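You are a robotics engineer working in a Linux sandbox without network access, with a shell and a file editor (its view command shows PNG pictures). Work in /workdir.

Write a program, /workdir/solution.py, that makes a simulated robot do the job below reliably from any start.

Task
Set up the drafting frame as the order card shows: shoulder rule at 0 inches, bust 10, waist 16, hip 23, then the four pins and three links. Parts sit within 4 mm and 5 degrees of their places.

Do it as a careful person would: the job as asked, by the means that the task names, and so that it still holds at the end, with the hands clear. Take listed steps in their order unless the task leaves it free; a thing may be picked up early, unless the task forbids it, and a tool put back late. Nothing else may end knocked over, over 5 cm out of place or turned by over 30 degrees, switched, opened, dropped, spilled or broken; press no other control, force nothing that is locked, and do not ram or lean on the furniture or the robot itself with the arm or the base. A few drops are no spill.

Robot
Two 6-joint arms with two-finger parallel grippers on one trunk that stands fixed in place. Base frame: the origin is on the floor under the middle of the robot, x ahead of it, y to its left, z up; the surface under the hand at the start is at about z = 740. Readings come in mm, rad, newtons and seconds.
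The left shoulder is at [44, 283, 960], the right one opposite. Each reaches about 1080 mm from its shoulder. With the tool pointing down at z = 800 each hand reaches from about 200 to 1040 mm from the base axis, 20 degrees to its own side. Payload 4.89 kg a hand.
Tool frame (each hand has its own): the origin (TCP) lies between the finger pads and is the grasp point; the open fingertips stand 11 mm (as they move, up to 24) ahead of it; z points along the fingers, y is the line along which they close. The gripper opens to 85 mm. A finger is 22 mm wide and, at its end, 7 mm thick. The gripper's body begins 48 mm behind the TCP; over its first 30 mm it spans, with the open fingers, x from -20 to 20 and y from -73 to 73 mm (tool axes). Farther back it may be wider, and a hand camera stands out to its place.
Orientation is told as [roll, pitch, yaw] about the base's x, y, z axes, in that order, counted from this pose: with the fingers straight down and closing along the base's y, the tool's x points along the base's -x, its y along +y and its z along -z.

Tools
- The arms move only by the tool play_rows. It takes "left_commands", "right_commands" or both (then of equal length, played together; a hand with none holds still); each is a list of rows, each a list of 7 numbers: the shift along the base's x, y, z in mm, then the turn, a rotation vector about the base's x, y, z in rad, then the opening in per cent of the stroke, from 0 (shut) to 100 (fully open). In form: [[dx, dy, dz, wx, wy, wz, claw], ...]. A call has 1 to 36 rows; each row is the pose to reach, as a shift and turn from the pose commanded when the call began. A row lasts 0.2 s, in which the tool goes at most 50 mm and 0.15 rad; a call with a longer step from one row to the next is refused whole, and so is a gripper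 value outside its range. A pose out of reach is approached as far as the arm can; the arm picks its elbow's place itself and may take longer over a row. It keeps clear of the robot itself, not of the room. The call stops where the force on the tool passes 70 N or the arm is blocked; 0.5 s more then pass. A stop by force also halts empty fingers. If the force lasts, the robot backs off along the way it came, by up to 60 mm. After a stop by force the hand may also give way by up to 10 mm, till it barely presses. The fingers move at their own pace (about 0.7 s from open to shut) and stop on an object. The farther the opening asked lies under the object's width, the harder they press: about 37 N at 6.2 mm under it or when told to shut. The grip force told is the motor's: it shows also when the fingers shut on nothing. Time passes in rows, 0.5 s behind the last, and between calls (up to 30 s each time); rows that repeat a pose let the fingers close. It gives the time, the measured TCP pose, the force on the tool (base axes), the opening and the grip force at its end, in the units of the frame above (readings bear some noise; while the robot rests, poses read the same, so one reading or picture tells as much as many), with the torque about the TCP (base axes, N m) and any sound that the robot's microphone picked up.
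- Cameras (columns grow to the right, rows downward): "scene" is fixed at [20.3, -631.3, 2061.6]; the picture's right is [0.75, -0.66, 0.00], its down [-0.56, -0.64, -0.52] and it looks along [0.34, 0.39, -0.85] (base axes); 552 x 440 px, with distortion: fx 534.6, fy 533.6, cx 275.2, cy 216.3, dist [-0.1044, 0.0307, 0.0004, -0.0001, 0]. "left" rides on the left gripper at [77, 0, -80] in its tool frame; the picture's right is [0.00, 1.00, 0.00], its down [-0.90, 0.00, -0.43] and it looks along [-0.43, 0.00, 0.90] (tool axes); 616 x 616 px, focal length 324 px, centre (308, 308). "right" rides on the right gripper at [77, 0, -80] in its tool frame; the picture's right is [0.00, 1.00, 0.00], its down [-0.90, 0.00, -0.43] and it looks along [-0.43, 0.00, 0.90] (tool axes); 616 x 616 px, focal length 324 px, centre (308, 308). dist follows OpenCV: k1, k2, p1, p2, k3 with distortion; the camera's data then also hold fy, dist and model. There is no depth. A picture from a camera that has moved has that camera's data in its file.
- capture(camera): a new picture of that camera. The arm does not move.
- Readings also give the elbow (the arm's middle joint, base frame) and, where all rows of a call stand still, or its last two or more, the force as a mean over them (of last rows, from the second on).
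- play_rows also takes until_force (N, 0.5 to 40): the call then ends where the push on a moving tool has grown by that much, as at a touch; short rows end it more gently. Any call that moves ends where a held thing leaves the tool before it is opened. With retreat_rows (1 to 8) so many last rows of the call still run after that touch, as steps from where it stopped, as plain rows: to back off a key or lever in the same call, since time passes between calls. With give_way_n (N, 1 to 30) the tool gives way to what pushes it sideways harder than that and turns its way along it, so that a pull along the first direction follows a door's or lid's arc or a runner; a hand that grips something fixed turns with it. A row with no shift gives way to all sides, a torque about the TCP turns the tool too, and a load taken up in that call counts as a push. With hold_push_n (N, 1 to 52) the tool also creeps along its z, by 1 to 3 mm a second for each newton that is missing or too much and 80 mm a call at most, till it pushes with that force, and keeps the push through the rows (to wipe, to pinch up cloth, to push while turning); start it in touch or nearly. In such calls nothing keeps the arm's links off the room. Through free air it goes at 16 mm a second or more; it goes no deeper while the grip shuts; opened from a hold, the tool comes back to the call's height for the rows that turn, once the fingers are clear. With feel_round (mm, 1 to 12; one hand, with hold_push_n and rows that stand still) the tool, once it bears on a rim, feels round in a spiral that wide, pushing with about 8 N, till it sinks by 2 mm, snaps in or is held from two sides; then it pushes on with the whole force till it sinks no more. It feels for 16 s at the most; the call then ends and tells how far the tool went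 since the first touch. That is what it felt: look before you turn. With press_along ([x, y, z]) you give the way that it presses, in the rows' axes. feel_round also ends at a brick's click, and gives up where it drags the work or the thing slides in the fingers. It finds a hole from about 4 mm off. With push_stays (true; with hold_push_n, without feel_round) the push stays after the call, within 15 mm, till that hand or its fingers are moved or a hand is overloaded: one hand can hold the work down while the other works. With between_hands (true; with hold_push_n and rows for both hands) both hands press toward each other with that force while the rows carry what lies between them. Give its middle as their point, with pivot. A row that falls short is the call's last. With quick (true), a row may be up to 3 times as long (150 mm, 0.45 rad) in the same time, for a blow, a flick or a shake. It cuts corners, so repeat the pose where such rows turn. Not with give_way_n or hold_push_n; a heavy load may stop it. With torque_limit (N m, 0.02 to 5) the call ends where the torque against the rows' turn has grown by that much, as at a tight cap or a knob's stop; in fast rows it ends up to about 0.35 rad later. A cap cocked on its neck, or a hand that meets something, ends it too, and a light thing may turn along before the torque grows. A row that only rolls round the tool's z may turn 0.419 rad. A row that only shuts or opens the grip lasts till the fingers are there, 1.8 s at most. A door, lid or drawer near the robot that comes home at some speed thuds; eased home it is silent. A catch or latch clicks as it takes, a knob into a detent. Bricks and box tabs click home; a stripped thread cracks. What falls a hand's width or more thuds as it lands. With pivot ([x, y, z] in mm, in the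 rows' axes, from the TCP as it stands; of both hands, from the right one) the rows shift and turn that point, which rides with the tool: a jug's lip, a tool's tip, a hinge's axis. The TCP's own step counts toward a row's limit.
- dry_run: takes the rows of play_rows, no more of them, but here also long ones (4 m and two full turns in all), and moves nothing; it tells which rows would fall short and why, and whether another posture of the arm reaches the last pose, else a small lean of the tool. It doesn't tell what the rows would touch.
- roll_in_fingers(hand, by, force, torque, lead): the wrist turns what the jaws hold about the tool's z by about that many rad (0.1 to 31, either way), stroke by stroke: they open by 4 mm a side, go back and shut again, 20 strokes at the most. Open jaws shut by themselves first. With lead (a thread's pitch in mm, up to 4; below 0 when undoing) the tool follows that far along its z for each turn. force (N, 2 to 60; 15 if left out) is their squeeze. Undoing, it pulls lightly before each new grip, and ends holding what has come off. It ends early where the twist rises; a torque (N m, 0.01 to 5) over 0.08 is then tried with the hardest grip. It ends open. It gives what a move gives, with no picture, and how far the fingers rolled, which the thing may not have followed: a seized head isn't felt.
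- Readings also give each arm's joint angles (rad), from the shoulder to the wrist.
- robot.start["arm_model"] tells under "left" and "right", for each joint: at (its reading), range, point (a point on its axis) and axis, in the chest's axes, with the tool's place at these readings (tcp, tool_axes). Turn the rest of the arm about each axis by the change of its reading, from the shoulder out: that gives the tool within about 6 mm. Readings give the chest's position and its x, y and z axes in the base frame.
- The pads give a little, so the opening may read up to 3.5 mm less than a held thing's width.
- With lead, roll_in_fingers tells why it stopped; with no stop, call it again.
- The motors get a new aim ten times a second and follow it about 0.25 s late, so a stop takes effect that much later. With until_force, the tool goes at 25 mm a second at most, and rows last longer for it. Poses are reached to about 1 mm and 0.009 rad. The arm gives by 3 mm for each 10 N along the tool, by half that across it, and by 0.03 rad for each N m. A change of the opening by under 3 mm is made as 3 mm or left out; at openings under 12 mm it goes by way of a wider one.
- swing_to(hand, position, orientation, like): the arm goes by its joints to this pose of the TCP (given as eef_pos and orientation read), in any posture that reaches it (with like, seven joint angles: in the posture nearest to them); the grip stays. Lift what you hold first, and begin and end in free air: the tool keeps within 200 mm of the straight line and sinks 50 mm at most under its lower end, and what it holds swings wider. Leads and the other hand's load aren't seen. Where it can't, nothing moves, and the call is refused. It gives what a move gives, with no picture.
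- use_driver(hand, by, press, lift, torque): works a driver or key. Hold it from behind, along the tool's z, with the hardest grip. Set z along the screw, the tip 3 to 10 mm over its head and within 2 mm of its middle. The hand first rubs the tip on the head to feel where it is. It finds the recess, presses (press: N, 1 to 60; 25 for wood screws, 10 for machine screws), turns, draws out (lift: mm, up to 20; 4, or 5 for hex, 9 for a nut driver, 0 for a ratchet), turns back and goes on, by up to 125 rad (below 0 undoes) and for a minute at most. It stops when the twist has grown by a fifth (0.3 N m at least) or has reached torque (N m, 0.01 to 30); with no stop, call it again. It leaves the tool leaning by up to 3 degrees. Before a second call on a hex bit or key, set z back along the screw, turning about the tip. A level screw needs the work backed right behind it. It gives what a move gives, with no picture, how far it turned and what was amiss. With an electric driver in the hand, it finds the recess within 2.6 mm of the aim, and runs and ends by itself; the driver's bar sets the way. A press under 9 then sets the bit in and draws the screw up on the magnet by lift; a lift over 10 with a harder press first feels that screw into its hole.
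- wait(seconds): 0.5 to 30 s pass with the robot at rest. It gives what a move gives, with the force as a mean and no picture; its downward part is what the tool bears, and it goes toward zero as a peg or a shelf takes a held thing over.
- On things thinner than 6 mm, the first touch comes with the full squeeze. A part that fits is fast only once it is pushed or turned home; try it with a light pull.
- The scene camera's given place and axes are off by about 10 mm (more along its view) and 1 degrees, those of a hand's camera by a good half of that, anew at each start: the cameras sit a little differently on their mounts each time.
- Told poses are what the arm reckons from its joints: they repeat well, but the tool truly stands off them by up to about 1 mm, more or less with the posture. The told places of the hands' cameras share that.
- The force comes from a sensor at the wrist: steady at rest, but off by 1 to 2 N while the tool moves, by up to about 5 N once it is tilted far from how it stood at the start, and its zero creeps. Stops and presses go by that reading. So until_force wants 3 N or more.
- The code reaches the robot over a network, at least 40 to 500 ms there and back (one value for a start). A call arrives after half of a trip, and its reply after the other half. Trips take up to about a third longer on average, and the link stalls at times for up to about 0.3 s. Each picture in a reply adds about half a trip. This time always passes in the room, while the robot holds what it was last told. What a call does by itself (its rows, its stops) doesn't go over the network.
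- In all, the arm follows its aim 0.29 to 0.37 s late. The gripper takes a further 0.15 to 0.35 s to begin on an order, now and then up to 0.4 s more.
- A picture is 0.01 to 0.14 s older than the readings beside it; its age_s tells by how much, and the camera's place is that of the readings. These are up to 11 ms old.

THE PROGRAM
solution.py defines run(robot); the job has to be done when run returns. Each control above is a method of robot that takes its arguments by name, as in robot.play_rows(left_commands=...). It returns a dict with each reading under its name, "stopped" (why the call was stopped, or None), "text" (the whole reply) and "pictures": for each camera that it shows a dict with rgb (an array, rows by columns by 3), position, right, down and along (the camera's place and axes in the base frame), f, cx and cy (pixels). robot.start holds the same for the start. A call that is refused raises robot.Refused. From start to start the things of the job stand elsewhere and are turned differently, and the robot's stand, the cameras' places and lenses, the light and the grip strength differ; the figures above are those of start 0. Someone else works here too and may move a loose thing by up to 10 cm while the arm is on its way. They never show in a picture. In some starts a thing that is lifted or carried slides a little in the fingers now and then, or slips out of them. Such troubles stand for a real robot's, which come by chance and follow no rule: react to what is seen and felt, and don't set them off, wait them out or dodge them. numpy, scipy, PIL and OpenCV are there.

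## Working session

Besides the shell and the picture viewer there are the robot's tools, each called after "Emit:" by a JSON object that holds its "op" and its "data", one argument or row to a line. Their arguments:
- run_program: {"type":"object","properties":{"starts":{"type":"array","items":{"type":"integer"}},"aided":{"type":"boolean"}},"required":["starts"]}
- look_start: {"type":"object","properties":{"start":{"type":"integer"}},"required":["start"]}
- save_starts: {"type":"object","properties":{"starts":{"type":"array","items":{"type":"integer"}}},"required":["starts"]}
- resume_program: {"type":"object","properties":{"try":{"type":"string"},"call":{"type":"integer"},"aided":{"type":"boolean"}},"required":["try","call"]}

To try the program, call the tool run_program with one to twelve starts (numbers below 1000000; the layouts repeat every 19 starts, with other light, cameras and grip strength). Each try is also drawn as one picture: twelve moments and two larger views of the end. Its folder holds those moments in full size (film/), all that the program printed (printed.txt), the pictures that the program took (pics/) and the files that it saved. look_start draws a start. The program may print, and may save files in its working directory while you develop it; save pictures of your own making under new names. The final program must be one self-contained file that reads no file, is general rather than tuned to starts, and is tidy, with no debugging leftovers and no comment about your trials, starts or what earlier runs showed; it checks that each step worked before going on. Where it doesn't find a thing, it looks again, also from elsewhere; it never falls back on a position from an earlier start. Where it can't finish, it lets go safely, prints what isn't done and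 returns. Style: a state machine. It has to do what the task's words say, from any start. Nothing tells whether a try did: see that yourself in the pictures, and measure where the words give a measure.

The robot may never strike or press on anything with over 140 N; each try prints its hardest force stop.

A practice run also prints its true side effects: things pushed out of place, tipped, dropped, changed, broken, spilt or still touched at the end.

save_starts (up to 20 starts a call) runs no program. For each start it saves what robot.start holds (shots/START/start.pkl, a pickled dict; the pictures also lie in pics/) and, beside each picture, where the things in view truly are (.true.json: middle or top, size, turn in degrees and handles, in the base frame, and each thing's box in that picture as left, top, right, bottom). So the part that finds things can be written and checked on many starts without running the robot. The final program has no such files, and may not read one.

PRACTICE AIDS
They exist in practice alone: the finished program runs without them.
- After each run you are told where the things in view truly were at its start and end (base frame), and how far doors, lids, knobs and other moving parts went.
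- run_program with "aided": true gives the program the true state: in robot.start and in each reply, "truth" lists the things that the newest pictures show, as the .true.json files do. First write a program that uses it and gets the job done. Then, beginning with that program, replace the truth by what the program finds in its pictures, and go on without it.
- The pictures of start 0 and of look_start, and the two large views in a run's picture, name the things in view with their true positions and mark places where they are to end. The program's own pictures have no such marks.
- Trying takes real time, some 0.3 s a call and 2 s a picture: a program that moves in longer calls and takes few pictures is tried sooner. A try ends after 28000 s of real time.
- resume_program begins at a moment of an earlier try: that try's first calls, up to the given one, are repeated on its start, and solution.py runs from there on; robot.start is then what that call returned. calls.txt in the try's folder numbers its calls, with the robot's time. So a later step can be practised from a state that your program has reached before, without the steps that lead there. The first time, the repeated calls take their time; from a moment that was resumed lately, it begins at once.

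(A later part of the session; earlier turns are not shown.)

```bash
cd /workdir && cat src/c_arm.py src/d_bench.py
```

```text
# ------------------------------------------------------------------ the arms

class Arm:
    """One arm: its reach, its moves and its camera."""

    def __init__(self, robot, side):
        self.robot, self.side = robot, side
        self.sign = 1 if side == "left" else -1
        self.reading = robot.start
        self.opening = FULL_GAP
        self.correction = np.eye(4)
        self.board = None
        self.offset = np.zeros(3)
        self.aim = self.told_pose()
        model = robot.start["arm_model"][side]
        points = np.array(model["point"]) + robot.start["chest position"]
        across = np.array(model["axis"][1])

        def span(first, second):
            way = points[second] - points[first]
            return np.linalg.norm(way - across * (way @ across))

        self.base = points[0]
        self.sideways = (points[5] - points[0]) @ across
        self.upper_arm, self.forearm = span(1, 3), span(3, 4)
        self.wrist = abs((points[6] - points[5]) @ model["axis"][5])
        self.tool_length = 100 + np.linalg.norm(np.array(model["tcp"]) - model["point"][6])

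    # What the arm reads

    def told_pose(self):
        pose = shift(*self.reading[self.side + "_eef_pos"])
        pose[:3, :3] = Rotation.from_euler("xyz", self.reading[self.side + "_orientation"]).as_matrix()
        return pose @ DOWN

    def pose(self):
        """The tool's pose in the frame in which this arm's pictures are measured."""
        return shift(*self.offset) @ self.told_pose()

    def commanded(self):
        return shift(*self.offset) @ self.aim

    def gap(self):
        return self.reading[self.side + "_finger_gap"]

    def force(self):
        return np.array(self.reading[self.side + "_contact_force"])

    def look(self):
        """Take a picture.  The told places of tool and camera are averaged against their noise."""
        view = View(self.robot.capture(camera=self.side)["pictures"][self.side], self.gap())
        self.offset = (place_of(view.tool) - place_of(self.told_pose())) / 2
        view.told[:3, 3] -= self.offset
        view.remount(self.correction)
        return view

    # What the arm can reach

    def posture(self, pose):
        """The reach to spare (mm), the last joint's angle, the wrist's height and its skew."""
        along = pose[:3, 2]
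        wrist = place_of(pose) - self.tool_length * along
        out = wrist - self.base
        azimuth = (np.arctan2(out[1], out[0])
                   - np.arcsin(np.clip(self.sideways / np.hypot(*out[:2]), -1, 1)))
        across = np.array([-np.sin(azimuth), np.cos(azimuth), 0])
        link = unit(np.cross(along, across))
        out = out - self.wrist * link - self.sideways * across
        roll = np.arctan2(np.cross(link, -pose[:3, 0]) @ -along, link @ -pose[:3, 0])
        spare = min(self.upper_arm + self.forearm - np.linalg.norm(out), np.linalg.norm(out) - 250)
        return spare, roll, self.base[2] + out[2], abs(along @ across)

    def spare_reach(self, pose):
        """The reach to spare at a pose; below 0 where a joint or the wrist's height forbids it."""
        spare, roll, height, skew = self.posture(pose)
        return spare if abs(roll) < 2.9 and height > NOMINAL_TABLE + 125 and skew < 0.93 else -1.0

    def yaw_and_tilt(self, pose):
        """An orientation as a tilt (rotation vector) after a yaw within the last joint's range."""
        axis = np.cross([0, 0, -1], pose[:3, 2])
        tilt = unit(axis) * np.arccos(np.clip(-pose[2, 2], -1, 1))
        yaw = heading(twist([0, 0, 0, *-tilt]) @ pose @ DOWN)
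        out = place_of(pose) - self.base
        near = np.arctan2(out[1], out[0]) + self.posture(pose)[1]
        return near + wrapped(yaw - near), tilt

    # Moving

    def play(self, poses, **options):
        """Go through poses, one a row.  Returns why the arm stopped early, or None."""
        poses = [shift(*-self.offset) @ pose for pose in poses]
        while poses:
            rows, turned = [], 0.0
            for before, pose in zip([self.aim] + poses, poses[:36]):
                turned += np.linalg.norm(turn_between(before, pose))
                if turned < 2.9:
                    rows.append([*(place_of(pose) - place_of(self.aim)), *turn_between(self.aim, pose),
                                 100 * self.opening / FULL_GAP])
            self.reading = self.robot.play_rows(**{self.side + "_commands": np.array(rows).tolist()}, **options)
            way, poses = [self.aim] + poses[:len(rows)], poses[len(rows):]
            here = self.told_pose()
            self.aim = way[-1]
            if self.reading["stopped"] or distance(self.aim, here) > 8:
                stages = [blend(a, b, share) for a, b in zip(way, way[1:]) for share in np.linspace(0, 1, 11)]
                self.aim = min(stages, key=lambda stage: distance(stage, here)
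                               + 100 * np.linalg.norm(turn_between(stage, here)))
                if distance(self.aim, here) > 2:
                    self.aim = placed_at(self.aim, place_of(here))
                return self.reading["stopped"] or "fell short"
        return None

    def follow(self, way, speed=45.0, turn_speed=0.13, **options):
        """Go along a list of poses at a speed (mm and rad a row), easing in and out."""
        way = [self.commanded()] + list(way)
        rows = np.cumsum([0] + [max(distance(a, b) / speed, np.linalg.norm(turn_between(a, b)) / turn_speed, 1e-6)
                                for a, b in zip(way, way[1:])])
        count = int(np.ceil(rows[-1])) + (rows[-1] > 2)
        pace = np.ones(count)
        if rows[-1] > 2:
            pace[[0, -1]] = 0.5
        stops = np.interp(pace.cumsum() / pace.sum() * rows[-1], rows, np.arange(len(way)))
        index = np.minimum(stops.astype(int), len(way) - 2)
        return self.play([blend(way[i], way[i + 1], stop - i) for i, stop in zip(index, stops)], **options)

    def go(self, pose, speed=45.0, **options):
        return self.follow([pose], speed, **options)

    def feel(self, pose, force):
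        """Go slowly toward a pose until the push grows by a force.  True if it touched."""
        return bool(self.go(pose, speed=4.0, until_force=force))

    def trim(self):
        """In free air: take part of the difference between aim and reading as lasting."""
        self.aim = blend(self.aim, self.told_pose(), 0.35)

    def settle(self, pose, points, tolerance):
        """Bring points of the tool frame to their level places at a pose, in spite of joint friction."""
        self.go(pose, speed=10.0)
        for attempt in range(4):
            error = np.linalg.norm((moved(self.pose(), points) - moved(pose, points))[:, :2], axis=1).max()
            if error < tolerance * (1 + 0.2 * attempt) or self.reading["stopped"]:
                return
            self.trim()
            loosened = raised(pose, 4) @ twist([1, 1, 0, *(0.012 * (-1) ** attempt * np.ones(3))])
            self.play([loosened, loosened, pose])

    def set_gap(self, gap):
        if abs(gap - self.opening) > 0.5:
            self.opening = gap
            self.play([self.commanded()] * 2)

    def view_pose(self, target, range_, yaw=0.0, lean=-10 * DEGREE, roll=0.0, above=15 * DEGREE):
        """A reachable pose that shows a target at a range, so far above the picture's middle."""
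        out = unit((np.asarray(target) - self.base) * (1, 1, 0))
        for nearer, stretch in itertools.product((1.0, 0.8), np.arange(0, 46, 7.5) * DEGREE):
            tool = (twist([0, 0, 0, *(stretch * np.cross(out, [0, 0, 1]))])
                    @ pointing_down(yaw, lean) @ spin("x", roll))
            sight = moved(CAMERA_MOUNT, nearer * range_ * np.array([0, -np.sin(above), np.cos(above)]))
            tool = placed_at(tool, target - moved(tool, sight))
            if self.spare_reach(tool) > 15:
                return tool
        return None


# ------------------------------------------------------------------ the things on the bench

class Thing:
    """A part or a fixture; its pose is None as long as it is not known."""

    def __init__(self, name, kind, shape, pose=None):
        self.name, self.kind, self.shape, self.pose = name, kind, shape, pose
        self.placed = False

    def boxes(self):
        return [] if self.pose is None else self.shape.boxes(self.pose)


def footprint(part, pose):
    """Points all over the underside of a rule or link."""
    x, y, z = part.shape.half
    return moved(pose, [(u, v, -z) for u in np.linspace(-x, x, 65) for v in (-y, 0, y)])


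def pin_spread(pose, far):
    """How far off the pose of a pin at rest may be, in its own axes; a lying pin's x points down."""
    if abs(pose[2, 2]) > 0.7:
        return far, far, 0.5, 0.02, 0.02, 0.001
    return 0.5, far, far, 0.1 * far, 0.03, 0.001


def silhouette_overlap(view, gold, counted, pose):
    """Common and joint area of a pin's outline and the gold around it, in the counted pixels."""
    hulls = [pixels for _, pixels in PIN.hulls(view, pose)]
    if not view.sees(place_of(pose)[None])[0]:
        return 0, 0
    pixels, depth = view.project(place_of(pose))
    radius = int(34 * view.focal / depth)
    left, top = np.maximum(pixels.astype(int) - radius, 0)
    window = np.s_[top:int(pixels[1]) + radius, left:int(pixels[0]) + radius]
    drawn = np.zeros(gold[window].shape, np.uint8)
    for hull in hulls:
        cv2.fillConvexPoly(drawn, np.round(8 * (hull - (left, top))).astype(np.int32), 1, shift=3)
    drawn &= counted[window] | gold[window]
    return int((drawn & gold[window]).sum()), int((drawn | gold[window]).sum())


class Bench:
    """What is known of the things on the table, and how to find them in pictures."""

    def __init__(self):
        self.board = Thing("board", "fixture", BOARD)
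        self.rule_tray = Thing("rule tray", "fixture", RULE_TRAY)
        self.link_tray = Thing("link tray", "fixture", LINK_TRAY)
        self.rules = {name: Thing(name + " rule", "rule", rule_shape(RULE_COLOURS[name]))
                      for name, _, _ in RULE_ORDER}
        spots = {name: (RULE_PIN_HOLES[hole], station_y(inches)) for name, inches, hole in RULE_ORDER}
        self.links = {name: Thing(name + " link", "link", link_shape(np.hypot(*np.subtract(spots[a], spots[b]))))
                      for name, a, b, _ in LINK_ORDER}
        self.pins = []

    # What stands in the way

    def table(self):
        return NOMINAL_TABLE if self.board.pose is None else self.board.pose[2, 3] - BOARD_SIZE[2]

    def slabs(self):
        return [*self.rules.values(), *self.links.values()]

    def things(self):
        return [self.board, self.rule_tray, self.link_tray, *self.slabs(), *self.pins]

    def part_boxes(self, without=()):
        return [box for part in self.slabs() + self.pins if part not in without for box in part.boxes()]

    def supports(self, without=()):
        return self.board.boxes() + self.rule_tray.boxes() + self.link_tray.boxes() + self.part_boxes(without)

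    def blockers(self, without=()):
        """What can hide an edge; the trays are sunk a little, so as not to hide what lies on them."""
        trays = self.rule_tray.boxes() + self.link_tray.boxes()
        return [Box(raised(box.pose, -1.5), box.half) for box in trays] + self.part_boxes(without)

    def obstacles(self, without=()):
        """Everything to keep clear of, with the table and the room for the card behind the board."""
        boxes = self.supports(without) + [Box(shift(z=self.table() - 200), np.array([3e3, 3e3, 200]))]
        if self.board.pose is not None:
            card = self.board.pose @ shift(*CARD_FOOT) @ spin("y", CARD_LEAN) @ shift(100, 0, 130)
            boxes.append(Box(card, np.array([100.0, CARD_HALF_WIDTH, 180.0])))
        return boxes

    def floor_under(self, points, without=()):
        """The height of whatever is uppermost at the places of some points."""
        heights = np.full(len(points), self.table())
        for box in self.supports(without):
            top = box.pose[2, 3] + np.abs(box.pose[2, :3]) @ box.half
            level = np.column_stack([points[:, :2], np.full(len(points), box.pose[2, 3])])
            heights = np.where(depth_outside([box], level) < 0, np.maximum(heights, top), heights)
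        return heights

    def pin_holes(self):
        """Each hole that can take a pin: the thing that it is in, and the seated pin's pose."""
        holes = [(self.link_tray, x, y) for x, y in LINK_TRAY_HOLES]
        holes += [(rule, x, 0) for rule in self.rules.values() for x in RULE_PIN_HOLES.values()]
        return [(thing, thing.pose @ shift(x, y, thing.shape.half[2] + PIN_COLLAR))
                for thing, x, y in holes if thing.pose is not None]

    # Finding the fixtures

    def spot_cloth(self, views):
        """The board's rough pose from the colour of its cloth, or None."""
        chart = Chart((720, 0, NOMINAL_TABLE + BOARD_SIZE[2]), (400, 650), 4.0)
        value, seen = chart.merge(views, is_cloth)
        value = cv2.morphologyEx(value, cv2.MORPH_CLOSE, np.ones((7, 7), np.uint8))
        size = np.ptp(CLOTH_X), np.ptp(CLOTH_Y)
        score, pose = find_rectangles(chart, value, seen, size, np.arange(-20, 21, 2) * DEGREE,
                                      band=30, coverage=0.5)[0]
        return pose @ shift(-np.mean(CLOTH_X), -np.mean(CLOTH_Y)) if score > 0.6 else None

    def find_board(self, views, guess):
        """The board's pose, if both the ends and the ticks of its scale bear it out, or None."""
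        guess = fit(ROUGH_BOARD, views, guess, (10, 0.1, 0.5, 0.001, 0.001, 0.03), 25).pose
        fits = [fit(BOARD, views, guess @ shift(y=y), (2, 3, 0.5, 0.001, 0.001, 0.01), 3)
                for y in np.arange(-32, 33, 4)]
        best = max(fits, key=lambda found: found.support("ticks") + found.support("end"))
        good = best.support("ticks") > 0.15 and min(best.support("end"), best.support("scale")) > 0.4
        return levelled(best.pose) if good else None

    def find_tray(self, tray, views, centre):
        size = 2 * tray.shape.half
        chart = Chart((*centre[:2], self.table() + size[2]), (300, 300), 3.0)
        value, seen = chart.merge(views, is_tray)
        on_board = depth_outside(self.board.boxes(), chart.points.reshape(-1, 3) * (1, 1, 0)
                                 + (0, 0, self.table() + 1), wider=5) < 0
        value[on_board.reshape(value.shape)] = 0
        angles = heading(self.board.pose) + np.arange(-30, 31, 2) * DEGREE
        score, pose = find_rectangles(chart, value, seen, size, angles, band=15, coverage=0.6)[0]
        found = fit(tray.shape, views, raised(pose, -size[2] / 2), (8, 8, 0.1, 0.001, 0.001, 0.04), 10,
                    self.part_boxes() + self.board.boxes())
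        if score > 0.5 and found.support() > 0.4:
            tray.pose = levelled(found.pose)

    # Finding the parts

    def refit(self, part, views, guess, spread, reach, **options):
        return fit(part.shape, views, guess, spread, reach, self.blockers([part]), **options)

    def refit_at_rest(self, part, views, guess, reach):
        """Fit a loose part near a guess; a rule or link is taken to lie flat unless a tilt fits better."""
        if part.kind == "pin":
            return self.refit(part, views, guess, pin_spread(guess, reach), reach)
        free = self.refit(part, views, guess, (reach, reach, 3, 0.15, 0.03, 0.02), reach)
        flat = levelled(free.pose)
        floor = np.percentile(self.floor_under(footprint(part, flat), [part]), 90)
        if abs(floor + part.shape.half[2] - flat[2, 3]) < 3:
            flat[2, 3] = floor + part.shape.half[2]
        flat = self.refit(part, views, flat, (2, 2, 0.4, 0.003, 0.002, 0.02), 2.5)
        return flat if flat.merit() > 0.85 * free.merit() else free

    def find_slab(self, part, views, centre):
        """Look for a rule or a link around a place; returns its pose, or None.

        Links differ only in their lengths, so both ends of a link have to be seen.
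        """
        size, is_rule = 2 * part.shape.half, part.kind == "rule"
        chart = Chart((*centre[:2], self.table() + 22), (330, 330), 2.0)
        value, seen = chart.merge(views, part.shape.colour)
        places = find_rectangles(chart, value, seen, size, np.arange(0, 180, 2.5) * DEGREE, count=4)
        fits = []
        for score, pose in places:
            if score < max(0.15, 0.5 * places[0][0]):
                break
            guesses = [raised(pose, -size[2] / 2) @ shift(x) @ spin("z", turn)
                       for x in (0, -14, 14) for turn in (0, np.pi)[:1 + is_rule]]
            rough = max((fit(part.shape, views, guess, (8, 6, 6, 0.02, 0.04, 0.04), 9) for guess in guesses),
                        key=Fit.merit)
            fits.append(self.refit_at_rest(part, views, rough.pose, 4))
        fits = [found for found in fits if part.shape.evidence(found) > 0.5
                and sum(found.seen(end) > 5 for end in ENDS) >= 2 - is_rule]
        return max(fits, key=Fit.merit).pose if fits else None

    def pin_guesses(self, view, pixel):
        """The ways in which a pin could rest where a view shows gold at a pixel."""
        attitudes = [(PIN_SHORT, np.eye(4))] + [
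            (PIN_RADIUS, spin("z", yaw) @ spin("y", np.pi / 2)) for yaw in np.arange(16) * np.pi / 8]
        spots = np.array([view.on_level(pixel, self.table() + z) for z in (8, 20, 35)])
        solid = self.blockers(self.pins)
        for level in {self.table(), *self.floor_under(spots, self.pins)}:
            for height, attitude in attitudes:
                middle = view.on_level(pixel, level + height + 2.5 * attitude[2, 2]) - 2.5 * attitude[:3, 2]
                if depth_outside(solid, middle[None] - (0, 0, 3))[0] > 0:
                    yield placed_at(attitude, middle)
        for _, pose in self.pin_holes():
            seen_at, depth = view.project(place_of(pose))
            if np.linalg.norm(seen_at - pixel) < 12 * view.focal / depth:
                yield pose

    def gold_in(self, view):
        """A mask of the gold in a view, without the yellow rule."""
        gold = cv2.dilate((is_yellow(view.image) > 0.4).astype(np.uint8), np.ones((3, 3), np.uint8)) & view.open
        for box in self.rules["bust"].boxes():
            corners = moved(box.pose, (box.half + 1.5) * list(itertools.product((-1, 1), repeat=3)))
            pixels, depth = view.project(corners)
            if depth.min() > 10:
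                cv2.fillConvexPoly(gold, cv2.convexHull(pixels.round().astype(np.int32)), 0)
        return gold

    def find_pins(self, views, known):
        """The poses of the pins that the views show, leaving out those near known places."""
        golds = [self.gold_in(view) for view in views]
        counted = [view.open & (is_glare(view.image) < 0.5) for view in views]

        def likeness(pose):
            common, joint = np.sum([silhouette_overlap(*each, pose) for each in zip(views, golds, counted)], axis=0)
            return common / max(joint, 1)

        found = []
        for view, gold in zip(views, golds):
            thickness = cv2.distanceTransform(gold, cv2.DIST_L2, 3)
            count, labels, stats, middles = cv2.connectedComponentsWithStats(gold)
            for label in 1 + np.flatnonzero(stats[1:, cv2.CC_STAT_AREA] > 60):
                spot = view.on_level(middles[label], self.table() + 20)
                scale = view.focal / view.project(spot)[1]
                if not (scale > 0.6 and 4 < thickness[labels == label].max() / scale < 15):
                    continue
                rays = unit(np.reshape([*known, *(place_of(pose) for pose in found)], (-1, 3)) - view.eye)
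                if (np.linalg.norm(rays - unit(spot - view.eye), axis=1) * view.focal / scale < 12).any():
                    continue
                guesses = sorted(self.pin_guesses(view, middles[label]), key=likeness, reverse=True)
                fits = [fit(PIN, views, guess, pin_spread(guess, 2.0), 3.5, self.blockers(self.pins))
                        for guess in guesses[:4]]
                best = max(fits, key=lambda item: likeness(item.pose) + PIN.evidence(item))
                if likeness(best.pose) > 0.5 and PIN.evidence(best) > 0.45:
                    found.append(best.pose)
        return found

    def update(self, views, centre):
        """Bring what is known of the loose things up to date with views of a place."""
        for tray, side in ((self.rule_tray, 1), (self.link_tray, -1)):
            if 380 < side * moved(inverse(self.board.pose), centre)[1] < 620:
                self.find_tray(tray, views, centre)
        for part in self.slabs():
            if not part.placed and part.pose is not None and views[0].sees(place_of(part.pose)[None])[0]:
                found = self.refit_at_rest(part, views, part.pose, 4)
                part.pose = found.pose if part.shape.evidence(found) > 0.5 else None
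        for part in self.slabs():
            if part.pose is None:
                part.pose = self.find_slab(part, views, centre)
        self.pins = [pin for pin in self.pins if pin.placed or (
            pin.pose is not None and np.linalg.norm(place_of(pin.pose)[:2] - centre[:2]) > 200)]
        known = [place_of(pin.pose) for pin in self.pins]
        self.pins += [Thing("pin", "pin", PIN, pose) for pose in self.find_pins(views, known)]
```

```bash
cd /workdir && cat src/e_plan.py
```

```text
# ------------------------------------------------------------------ planning

# A grip is the tool's pose in the part's frame, with the opening on the way in and out.
# Only a grip that lets the camera see the holes can be used to fit a part in its place.
# Where the fingers stand out under the part, it has to be let go so much short of its seat.
Grip = namedtuple("Grip", "pose width gap cost for_fitting short", defaults=[0.0])

# A site is a pose for a part, the thing by which it is found, and how far the part sinks in.
Site = namedtuple("Site", "pose anchor entry")

Move = namedtuple("Move", "cost arm grip pick site place")

STAGING_COST = 6.0


def low_corner(width, lean):
    """The pad's lowest corner from the TCP, in a level frame with the camera on its -x side."""
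    return moved(pointing_down(0, lean), (PAD_HALF * np.sign(lean), 0, fingertip(width)))


def slab_grips(part):
    half = part.shape.half
    width = 2 * half[1]
    if part.kind == "rule":
        near = RULE_STUD_HOLES[0] + 85
        holds = [(near, 0, 0, 0.0, True), (near + 14, 0, 0, 0.6, True), (near - 14, 0, 0, 0.8, True)]
        holds += [(x, yaw, 0, 1.0 + abs(x) / 100, False) for x in (0, -45, 45, -90, 90) for yaw in (0, np.pi)]
    else:
        near = min(0, LINK_OVERHANG + 88 - half[0])
        holds = [(near, 0, 0, 0.0, True), (near / 2, 0, -12 * DEGREE, 0.6, True),
                 (0, 0, -22 * DEGREE, 1.4, True), (near - 28, 0, 0, 0.8, True)]
        holds += [(x, 0, 0, 1.0 + abs(x) / 100, False) for x in (0, 30, 60)]
    grips = []
    for (x, yaw, lean, cost, for_fitting), (clear, room, extra) in itertools.product(
            holds, ((1.5, 16, 0.0), (1.5, 8, 1.0), (3.5, 12, 1.0), (5.0, 8, 2.5))):
        corner = low_corner(width, lean)
        tool = shift(x - fingertip(width) * np.sin(lean), 0, clear - half[2] - corner[2])
        grips.append(Grip(tool @ pointing_down(yaw, lean), width, width + room, cost + extra, for_fitting))
    return grips


def pin_grips():
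    """Grips on the collar: from above, leaning for more reach, and aslant for a lying pin."""
    width, low = 2 * PIN_RADIUS, 1.3 - PIN_COLLAR
    holds = [(0, (x, 0, low), 0.15 * abs(x)) for x in (0, -4, 4)] + [(0, (0, 0, low + 3.5), 2.0)]
    holds += [(lean, (-5 * np.sign(lean), 0, low), cost)
              for lean, cost in ((15, 1.0), (26, 1.8), (-15, 2.0), (-26, 4.0))]
    holds += [(-60, (4.0, 0, -8.0), 4.0)]
    grips = []
    for (lean, corner, cost), (room, extra) in itertools.product(holds, ((16, 0.0), (8, 1.0))):
        tool = shift(*(corner - low_corner(width, lean * DEGREE))) @ pointing_down(0, lean * DEGREE)
        grips.append(Grip(tool, width, width + room, cost + extra, lean > -45, max(0.0, low - corner[2])))
    return grips


def like_poses(part, pose):
    """The poses that a part's symmetry makes alike."""
    count = {"rule": 1, "link": 2, "pin": 24}[part.kind]
    if part.kind == "pin" and abs(pose[2, 2]) < 0.7:
        across = unit(np.cross([0, 0, 1], pose[:3, 2]))
        pose = pose.copy()
        pose[:3, 0], pose[:3, 1] = np.cross(across, pose[:3, 2]), across
        count = 2
    return [pose @ spin("z", turn) for turn in np.arange(count) * 2 * np.pi / count]


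def key_points(part):
    """The points of a part that have to meet studs, pins or a hole, in its own frame."""
    if part.kind == "pin":
        return np.array([(0, 0, -PIN_SHORT)])
    x, _, z = part.shape.half
    xs = RULE_STUD_HOLES if part.kind == "rule" else (LINK_OVERHANG - x, x - LINK_OVERHANG)
    return np.array([(u, 0, -z) for u in xs])


def outline_points(part):
    """Points all over a part, in its own frame."""
    signs = np.array(list(itertools.product((-1, 1), repeat=3))).reshape(2, 2, 2, 3)
    return np.vstack([moved(box.pose, surface_points(signs * box.half, 8.0))
                      for box in part.shape.boxes(np.eye(4))])


def boxes_near(boxes, points, margin):
    low, high = points.min(axis=0) - margin, points.max(axis=0) + margin
    spans = [np.abs(box.pose[:3, :3]) @ box.half for box in boxes]
    return [box for box, span in zip(boxes, spans)
            if (box.pose[:3, 3] + span > low).all() and (box.pose[:3, 3] - span < high).all()]


def hand_is_clear(tool, gaps, boxes, wider):
    for gap in gaps:
        points, room = hand_points(round(gap))
        points = moved(tool, points)
        if (depth_outside(boxes_near(boxes, points, 15), points, wider) < room).any():
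            return False
    return True


class Planner:
    """Chooses arms, grips, stopping places and ways through the air."""

    def __init__(self, bench, arms):
        self.bench, self.arms = bench, arms

    def hold_at(self, arm, part, pose, grip, boxes):
        """The cheapest way for an arm to hold a part at a pose: (cost, the part's pose) or None."""
        options = []
        for like in like_poses(part, pose):
            tool = like @ grip.pose
            spare = min(arm.spare_reach(tool), arm.spare_reach(raised(tool, 55)))
            if spare > 6:
                options.append((1.5 * ramp(spare, 50, 6) + 0.1 * arm.posture(tool)[1] ** 2, like))
        best = None
        for cost, like in sorted(options, key=lambda option: option[0]):
            if best and cost > best[0]:
                break
            for wider, extra in ((4.0, 0.0), (0.7, 1.0)):
                if hand_is_clear(like @ grip.pose, (grip.gap, grip.width), boxes, wider):
                    best = min(best or (np.inf,), (cost + extra, like), key=lambda option: option[0])
                    break
        return best

    def resting_sites(self, part):
        """Places on the board where a part can wait for another grip or for the other arm."""
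        bench = self.bench
        if part.kind == "pin":
            wanted = [bench.rules[name].pose @ shift(RULE_PIN_HOLES[hole]) for name, _, hole in RULE_ORDER]
            taken = wanted + [pin.pose for pin in bench.pins if pin.pose is not None]
            return [Site(pose, thing, PIN_SHORT - PIN_COLLAR) for thing, pose in bench.pin_holes()
                    if all(distance(pose, other) > 30 for other in taken)]
        sites = []
        for x, y in itertools.product((-50, 0, 50), (-150, -40, 60, 160)):
            pose = bench.board.pose @ shift(x, y) @ spin("z", np.pi / 2)
            heights = bench.floor_under(footprint(part, pose @ shift(y=-6)), [part])
            heights = np.maximum(heights, bench.floor_under(footprint(part, pose @ shift(y=6)), [part]))
            bearing = np.flatnonzero(heights > heights.max() - 1.5) / len(heights)
            if bearing.min() < 0.38 and bearing.max() > 0.62 and heights.max() < pose[2, 3] + RULE_SIZE[2] + 2:
                pose = raised(pose, heights.max() - pose[2, 3] + part.shape.half[2])
                sites += [Site(pose @ spin("z", turn), None, 0.0) for turn in (0, np.pi)[:1 + (part.kind == "rule")]]
        return sites

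    def plan(self, part, goal, shunned=()):
        """The first move of the cheapest chain of up to three that brings a part to its goal, or None.

        The move bears the cost of the whole chain.  Shunned grips have been tried without success.
        """
        boxes = self.bench.obstacles([part])
        grips = pin_grips() if part.kind == "pin" else slab_grips(part)
        sites = [goal, *self.resting_sites(part)]

        @functools.lru_cache(maxsize=None)
        def hold(number, side, kind):
            pose = part.pose if number is None else raised(sites[number].pose, grips[kind].short)
            return self.hold_at(self.arms[side], part, pose, grips[kind], boxes)

        def best_move(source, target):
            best = None
            for kind, side in itertools.product(np.argsort([grip.cost for grip in grips]), self.arms):
                grip = grips[kind]
                if (best and grip.cost > best.cost) or (target == 0 and not grip.for_fitting):
                    continue
                pick = hold(source, side, kind)
                place = pick and hold(target, side, kind)
                if place:
                    cost = grip.cost + pick[0] + place[0] + distance(pick[1], place[1]) / 1000
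                    cost += 1.5 * sum(source is None and side == other and np.allclose(grip.pose, tried)
                                      for other, tried in shunned)
                    if not best or cost < best.cost:
                        best = Move(cost, self.arms[side], grip, pick[1], sites[target], raised(place[1], -grip.short))
            return best

        best_move = functools.lru_cache(maxsize=None)(best_move)
        chains = []
        for stops in range(3):
            if chains and min(move.cost for move in chains) < STAGING_COST * stops + 3:
                break
            for way in itertools.permutations(range(1, len(sites)), stops):
                moves = list(itertools.takewhile(bool, map(best_move, (None, *way), (*way, 0))))
                if len(moves) > stops:
                    chains.append(moves[0]._replace(cost=sum(move.cost for move in moves) + STAGING_COST * stops))
            if chains and stops:
                break
        return min(chains, key=lambda move: move.cost, default=None)

    def route(self, arm, goal, part=None, held=None):
        """Poses that lead up, across and down to a goal, clear of all that is known; or None."""
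        start = arm.commanded()
        points = hand_points(int(round(arm.gap() / 8) * 8))[0][::2]
        middle = np.zeros(3)
        if part:
            points, middle = np.vstack([points, moved(held, outline_points(part))]), place_of(held)
        boxes = self.bench.obstacles([part])
        (yaw_from, tilt_from), (yaw_to, tilt_to) = arm.yaw_and_tilt(start), arm.yaw_and_tilt(goal)
        first, last = moved(start, middle), moved(goal, middle)
        count = int(max(np.linalg.norm(last - first) / 15, abs(yaw_to - yaw_from) / 0.1,
                        np.linalg.norm(tilt_to - tilt_from) / 0.1)) + 2
        inward = unit((arm.base - (first + last) / 2) * (1, 1, 0))
        clear = 9.0 if part else 25.0
        for bulge, height in itertools.product((0, 50, 110, 180), (42, 55, 70, 90, 120)):
            way = []
            for share in np.linspace(0, 1, count):
                tool = (twist([0, 0, 0, *(tilt_from + share * (tilt_to - tilt_from))])
                        @ pointing_down(yaw_from + share * (yaw_to - yaw_from)))
                place = first + share * (last - first) + bulge * np.sin(np.pi * share) * inward
                tool = placed_at(tool, place - moved(tool, middle))
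                lift = max(0.0, self.bench.table() + height + (0 if part else 30) - moved(tool, points)[:, 2].min())
                tool = raised(tool, lift)
                swept = moved(tool, points)
                least = clear * min(1.0, 0.1 + min(share, 1 - share) * count / 3)
                if (arm.spare_reach(tool) < 0 and 0 < share < 1
                        or depth_outside(boxes_near(boxes, swept, clear), swept).min() < least):
                    break
                way.append(tool)
            else:
                return way + [goal]
        return None
```

```bash
cd /workdir && cat src/f_job.py
```

```text
# ------------------------------------------------------------------ the job

class State(Enum):
    SURVEY = auto()
    CALIBRATE = auto()
    CHOOSE = auto()
    FIND = auto()
    PLAN = auto()
    APPROACH = auto()
    GRASP = auto()
    CARRY = auto()
    ALIGN = auto()
    LOWER = auto()
    RELEASE = auto()
    VERIFY = auto()
    PRESS = auto()
    RECOVER = auto()
    INSPECT = auto()
    FINISH = auto()


class Mishap(Exception):
    """A step did not go as it should."""


class Step:
    """One line of the order card.  A pin's step takes whichever pin is best to get."""

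    def __init__(self, name, kind, part, site):
        self.name, self.kind, self.part, self.site = name, kind, part, site
        self.done = False
        self.mishaps = 0


# The views from which a camera is calibrated: range, yaw, lean and roll.
CALIBRATION_VIEWS = ((190, -1.3, 0.3, 0.0), (190, -0.5, 0.2, -0.3), (230, 0.0, 0.45, 0.0), (140, 0.0, 0.0, 0.0),
                     (190, 0.0, 0.1, 0.0), (260, 0.6, 0.3, 0.3), (190, 1.3, 0.3, 0.0))
MOST_MISHAPS = 12
HOVER = 6.0


class Job:
    def __init__(self, robot):
        self.robot = robot
        self.bench = Bench()
        self.arms = {side: Arm(robot, side) for side in ("right", "left")}
        self.planner = Planner(self.bench, self.arms)
        self.arm = self.arms["left"]
        self.steps = [Step(name + " rule", "rule", self.bench.rules[name], functools.partial(self.rule_site, inches))
                      for name, inches, _ in RULE_ORDER]
        self.steps += [Step(name + " pin", "pin", None, functools.partial(self.pin_site, name))
                       for name, _, _ in RULE_ORDER]
        self.steps += [Step(name + " link", "link", self.bench.links[name], functools.partial(self.link_site, *ends))
                       for name, *ends in LINK_ORDER]
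        self.step = self.part = self.move = self.held = self.target = self.last_seen = None
        self.shunned = []
        self.attempts = self.presses = self.survey_mishaps = 0

    def run(self):
        state = State.SURVEY
        while state:
            try:
                state = getattr(self, state.name.lower())()
            except (Mishap, self.robot.Refused) as mishap:
                print(f"{self.step.name if self.step else 'survey'}: {mishap}")
                state = State.RECOVER

    # Where the parts belong

    def rule_site(self, inches):
        within = shift(STUD_X[0] - RULE_STUD_HOLES[0], station_y(inches), RULE_SIZE[2] / 2)
        return Site(self.bench.board.pose @ within, self.bench.board, STUD_HEIGHT)

    def pin_site(self, name):
        rule = self.bench.rules[name]
        hole = next(hole for other, _, hole in RULE_ORDER if other == name)
        return Site(rule.pose @ shift(RULE_PIN_HOLES[hole], 0, RULE_SIZE[2] / 2 + PIN_COLLAR),
                    rule, PIN_SHORT - PIN_COLLAR)

    def link_site(self, first, second, layer):
        start, end = (place_of(self.pin_site(name).pose) for name in (first, second))
        pose = shift(*(start + end) / 2) @ spin("z", np.arctan2(*(end - start)[1::-1]))
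        return Site(raised(pose, PIN_COLLAR + (layer + 0.5) * LINK_HEIGHT), None,
                    PIN_LONG - PIN_COLLAR - layer * LINK_HEIGHT)

    # Moving and looking

    def travel(self, goal):
        carried = (self.part, self.held) if self.held is not None else ()
        way = self.planner.route(self.arm, goal, *carried)
        if way is None:
            raise Mishap("no free way")
        stopped = self.arm.follow(way, *((28.0, 0.1) if carried else ()))
        if stopped:
            raise Mishap(stopped)

    def park(self):
        self.travel(placed_at(DOWN, self.arm.base + (300, 220 * self.arm.sign, 20)))

    def use(self, arm):
        """Change arms.  They measure a little differently, so all poses go along with the board's."""
        change = np.eye(4)
        if arm is not self.arm:
            self.park()
            self.arm = arm
            if arm.board is not None:
                change = arm.board @ inverse(self.bench.board.pose)
                for thing in self.bench.things():
                    thing.pose = None if thing.pose is None else change @ thing.pose
        return change

    def look_at(self, target, range_, *angles):
        """A list with the view of a target, or an empty one where the arm cannot get there."""
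        pose = self.arm.view_pose(np.asarray(target), range_, *angles)
        if pose is None or self.planner.route(self.arm, pose) is None:
            return []
        self.arm.opening = FULL_GAP
        self.travel(pose)
        return [self.arm.look()]

    def scan(self, spot):
        """Look at a place from two sides and take note of all that lies there."""
        self.use(max(self.arms.values(), key=lambda arm: 150 * (arm is self.arm)
                     - np.linalg.norm(arm.base[:2] - spot[:2])))
        spot = np.array([*spot[:2], self.bench.table() + 15])
        views = [view for way in (1, -1) for view in self.look_at(spot + way * np.array([-65, 55, 0]), 270)]
        if views:
            self.bench.update(views, spot)

    def measure_held(self, view):
        """Find how the part sits between the fingers; it may have slid or turned on the pads.

        One picture tells little of a pin's depth, so that is kept unless the pin has clearly moved.
        """
        if not -4.5 < self.arm.gap() - self.move.grip.width < 2:
            raise Mishap("the part is not between the fingers")
        tool, part = self.arm.pose(), self.part
        guess = tool @ self.held
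        if part.kind == "pin":
            sight = moved(inverse(tool), view.eye) - place_of(self.held)
            pivot = placed_at(tool @ spin("y", np.arctan2(sight[0], sight[2])), place_of(guess))
            kept, loose = (2, 0.5, 0.03, 0.005, 0.004, 0.005), (4, 0.5, 0.4, 0.005, 0.15, 0.005)
            slides, turns = (0, -4, 4), (0, -0.3, 0.3, -0.6, 0.6)
        else:
            pivot = tool @ shift(z=fingertip(self.move.grip.width) - 4)
            kept, loose = (3, 0.5, 0.3, 0.01, 0.02, 0.01), (5, 0.5, 2, 0.02, 0.05, 0.01)
            slides, turns = (0, -10, 10, -20, 20), (0, -0.1, 0.1, -0.2, 0.2)
        blockers = self.bench.blockers([part])
        best = fit(part.shape, [view], guess, kept, 3, blockers, pivot)
        if part.shape.evidence(best) < 0.7:
            other = max((fit(part.shape, [view], pivot @ shift(x) @ spin("y", turn) @ inverse(pivot) @ guess,
                             loose, 4, blockers, pivot) for x in slides for turn in turns), key=Fit.merit)
            if other.merit() > best.merit() + 0.3 * best.seen():
                best = other
        if part.shape.evidence(best) < 0.35:
            raise Mishap("the part cannot be made out in the hand")
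        self.held = inverse(tool) @ best.pose

    def site_in(self, view, pose):
        """A site's pose put right by where the view shows the thing that it lies on."""
        site, part = self.move.site, self.part
        if not site.entry:
            return pose
        points = moved(pose, key_points(part))
        point = points[np.argmin(np.linalg.norm(points - view.eye, axis=1))]
        anchor = site.anchor or min(self.bench.rules.values(),
                                    key=lambda rule: abs(moved(inverse(rule.pose), point)[1]))
        blockers = self.bench.part_boxes([anchor, part])
        blockers += part.shape.boxes(pose if self.held is None else self.arm.pose() @ self.held)
        found = fit(anchor.shape, [view], anchor.pose, (2, 2, 0.7, 0.003, 0.003, 0.006), 4, blockers,
                    pivot=placed_at(anchor.pose, point))
        if found.seen() < 25 or found.support() < 0.4:
            raise Mishap(f"the {anchor.name} is not where it was")
        change = found.pose @ inverse(anchor.pose)
        if part.kind == "rule":
            return levelled(change @ pose)
        return shift(*(moved(change, point) - point)) @ pose

    def misfit(self, pose, goal):
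        """How far the part's key points lie beside their places, and how far above them."""
        points = key_points(self.part)
        away = moved(pose, points) - moved(goal, points)
        if self.part.kind == "link":
            along = away @ goal[:3, 0]
            away -= np.outer(np.clip(along, -2, 2), goal[:3, 0])
        return np.linalg.norm(away[:, :2], axis=1).max(), away[:, 2].max()

    # The states

    def survey(self):
        """Find the board roughly, by its cloth."""
        views = [View(self.robot.start["pictures"][side], FULL_GAP) for side in self.arms]
        self.use(self.arms["right"])
        for x, y in ((700, 0), (620, -250), (620, 200), (800, -100)):
            views += self.look_at((x, y, NOMINAL_TABLE), 430, 0.0, 0.0)
            self.bench.board.pose = self.bench.spot_cloth(views)
            if self.bench.board.pose is not None:
                return State.CALIBRATE
        raise Mishap("the board was not found")

    def calibrate(self):
        """Find how each hand's camera sits, and where that arm sees the board."""
        waiting = [arm for arm in self.arms.values() if arm.board is None]
        if not waiting:
            return State.CHOOSE
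        self.use(waiting[0])
        arm, board = self.arm, self.bench.board.pose
        spot = moved(board, (10 + 15 * self.survey_mishaps, 140 * arm.sign, 0))
        views = [view for angles in CALIBRATION_VIEWS for view in self.look_at(spot, *angles)]
        arm.correction, spot[2], error = calibrate(views, spot)
        if error > 0.8:
            raise Mishap("the camera could not be calibrated")
        views += self.look_at(moved(board, (-110, 240 * arm.sign, 0)), 200)
        arm.board = self.bench.find_board(views, placed_at(board, (*place_of(board)[:2], spot[2])))
        if arm.board is None:
            raise Mishap("the board's scale was not found")
        self.bench.board.pose = arm.board
        return State.CALIBRATE

    def choose(self):
        """Take up the next line of the order card."""
        self.step = next((step for step in self.steps if not step.done), None)
        if self.step is None:
            return State.INSPECT
        self.last_seen, self.shunned = None, []
        return State.PLAN if self.candidates() else State.FIND

    def candidates(self):
        parts = self.bench.pins if self.step.kind == "pin" else [self.step.part]
        return [part for part in parts if part.pose is not None and not part.placed]

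    def find(self):
        """Look where the part was last seen, then where such parts lie, then all over the table."""
        board = self.bench.board.pose
        home = moved(board, (0, 480, 0) if self.step.kind == "rule" else (-20, -490, 0))
        first = home if self.last_seen is None else self.last_seen
        others = [moved(board, (x, y, 0)) for x in (-140, 90) for y in range(-750, 751, 250)]
        others.sort(key=lambda spot: np.linalg.norm(spot - first))
        for spot in [first] + [home] * (first is not home) + others:
            self.scan(spot)
            if self.candidates():
                return State.PLAN
        self.step.mishaps += MOST_MISHAPS // 2
        raise Mishap("it was not found")

    def plan(self):
        """Choose the part, the arm, the grip, and the place to bring it to."""
        goal = self.step.site()
        parts = sorted(self.candidates(), key=lambda part: -abs(part.pose[2, 2]))
        plans = []
        for part in parts:
            self.part, self.last_seen = part, place_of(part.pose)
            if not plans or abs(part.pose[2, 2]) > 0.7:
                plans += [(move, part) for move in [self.planner.plan(part, goal, self.shunned)] if move]
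        if not plans:
            raise Mishap("there is no way to take it to its place")
        self.move, self.part = min(plans, key=lambda plan: plan[0].cost + 0.5 * (plan[0].arm is not self.arm))
        self.final, self.last_seen = self.move.site is goal, place_of(self.part.pose)
        change = self.use(self.move.arm)
        self.move = self.move._replace(pick=change @ self.move.pick, place=change @ self.move.place)
        return State.APPROACH

    def approach(self):
        """Come close, and see whether the part is still there."""
        arm, part, grip = self.arm, self.part, self.move.grip
        arm.opening = grip.gap
        self.travel(self.move.pick @ grip.pose @ shift(z=-48))
        found = self.bench.refit_at_rest(part, [arm.look()], part.pose, 5)
        if part.shape.evidence(found) < 0.5:
            raise Mishap("it is no longer where it was")
        change = found.pose @ inverse(part.pose)
        far = distance(found.pose, part.pose) > 3
        part.pose = found.pose
        if far:
            return State.PLAN
        self.move = self.move._replace(pick=change @ self.move.pick)
        return State.GRASP

    def grasp(self):
        arm, part, grip = self.arm, self.part, self.move.grip
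        tool = self.move.pick @ grip.pose
        self.shunned.append((arm.side, grip.pose))
        arm.go(tool @ shift(z=-38))
        if arm.feel(tool, 6):
            if distance(arm.pose(), tool) > 3:
                raise Mishap("the fingers met something on the way down")
            arm.go(placed_at(tool, place_of(arm.pose())) @ shift(z=-1))
        arm.set_gap(0)
        self.held = inverse(arm.pose()) @ self.move.pick
        self.held[1, 3] = inverse(grip.pose)[1, 3]
        part.pose = None
        if not -4.5 < arm.gap() - grip.width < 2:
            raise Mishap("the fingers did not close on it")
        stopped = arm.go(raised(arm.commanded(), 26), speed=8)
        if stopped:
            raise Mishap(stopped)
        self.measure_held(arm.look())
        self.attempts = self.presses = 0
        return State.CARRY

    def carry(self):
        self.target = self.move.place
        self.travel(raised(self.target, self.move.site.entry + HOVER + 4) @ inverse(self.held))
        return State.ALIGN

    def align(self):
        """Bring the part over its site, going by pictures that show both."""
        arm, site = self.arm, self.move.site
        for look in range(5):
            view = arm.look()
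            self.measure_held(view)
            self.target = self.site_in(view, self.move.place)
            hover = raised(self.target, site.entry + HOVER)
            beside, above = self.misfit(arm.pose() @ self.held, hover)
            tilt = np.linalg.norm(turn_between(arm.pose() @ self.held, hover))
            if not site.entry or (beside < 0.6 + 0.15 * look and abs(above) < 5 and tilt < 0.03):
                return State.LOWER
            arm.settle(hover @ inverse(self.held), moved(self.held, key_points(self.part)), 0.5)
        raise Mishap("it could not be brought over its place")

    def lower(self):
        """Lower the part until it bears, and see how deep it has gone."""
        arm, site = self.arm, self.move.site
        height = (arm.pose() @ self.held)[2, 3] - self.target[2, 3]
        start = arm.commanded()
        arm.go(raised(start, -height - 2), speed=2.5, until_force=6)
        view = arm.look()
        self.measure_held(view)
        beside, above = self.misfit(arm.pose() @ self.held, self.target)
        if not site.entry or (above < 0.55 * site.entry + 0.3 * self.move.grip.short and beside < 3):
            return State.RELEASE
        self.attempts += 1
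        arm.go(start, speed=8)
        if self.attempts > 3:
            raise Mishap("it does not go in")
        return State.ALIGN

    def release(self):
        arm = self.arm
        self.part.pose, self.held = arm.pose() @ self.held, None
        self.last_seen = place_of(self.part.pose)
        arm.set_gap(self.move.grip.gap)
        arm.go(raised(arm.commanded(), 50), speed=15)
        return State.VERIFY

    def verify(self):
        """See that the part lies on its site, and note just how."""
        part, site = self.part, self.move.site
        view = self.arm.look()
        goal = self.site_in(view, self.move.place)
        spread = (0.5, 0.5, 3, 0.05, 0.05, 0.001) if part.kind == "pin" else (2, 2, 3, 0.02, 0.03, 0.01)
        found = self.bench.refit(part, [view], goal, spread, 4)
        if part.shape.evidence(found) < 0.4:
            raise Mishap("it does not lie where it was put")
        beside, above = self.misfit(found.pose, goal)
        if not site.entry:
            part.pose = levelled(found.pose)
            return State.PLAN
        if beside > 2.5 or above > 2:
            part.pose = found.pose
            raise Mishap("it is not seated")
        part.pose = self.move.place
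        if part.kind == "rule":
            middle = shift(np.mean(RULE_STUD_HOLES))
            part.pose = part.pose @ middle @ spin("z", heading(inverse(goal) @ found.pose)) @ inverse(middle)
        if not self.final:
            return State.PLAN
        self.step.part, self.step.done, part.placed = part, True, True
        return State.CHOOSE

    def recover(self):
        """After a mishap: get the hand free and empty, and look for the part anew."""
        arm = self.arm
        if self.step is None:
            self.survey_mishaps += 1
            return State.FINISH if self.survey_mishaps > 2 else (
                State.SURVEY if self.bench.board.pose is None else State.CALIBRATE)
        self.step.mishaps += 1
        if self.held is not None:
            self.last_seen = place_of(arm.pose() @ self.held)
            if arm.gap() > 3:
                arm.go(raised(arm.commanded(), -80), speed=4, until_force=5)
            self.held = None
            arm.set_gap(max(arm.gap(), self.move.grip.width) + 10)
        arm.go(raised(arm.commanded(), max(self.bench.table() + 110 - arm.commanded()[2, 3], 1)), speed=15)
        if self.part is not None and not self.part.placed:
            self.part.pose = None
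        return State.FINISH if self.step.mishaps > MOST_MISHAPS else State.FIND

    def inspect(self):
        return State.FINISH

    def finish(self):
        """Take the hand away and tell what is left undone."""
        try:
            self.park()
        except Mishap as mishap:
            print(f"The arm stays where it is: {mishap}")
        left = [step.name for step in self.steps if not step.done]
        print("Not done: " + ", ".join(left) if left else "The drafting frame is set up.")


def run(robot):
    Job(robot).run()
```

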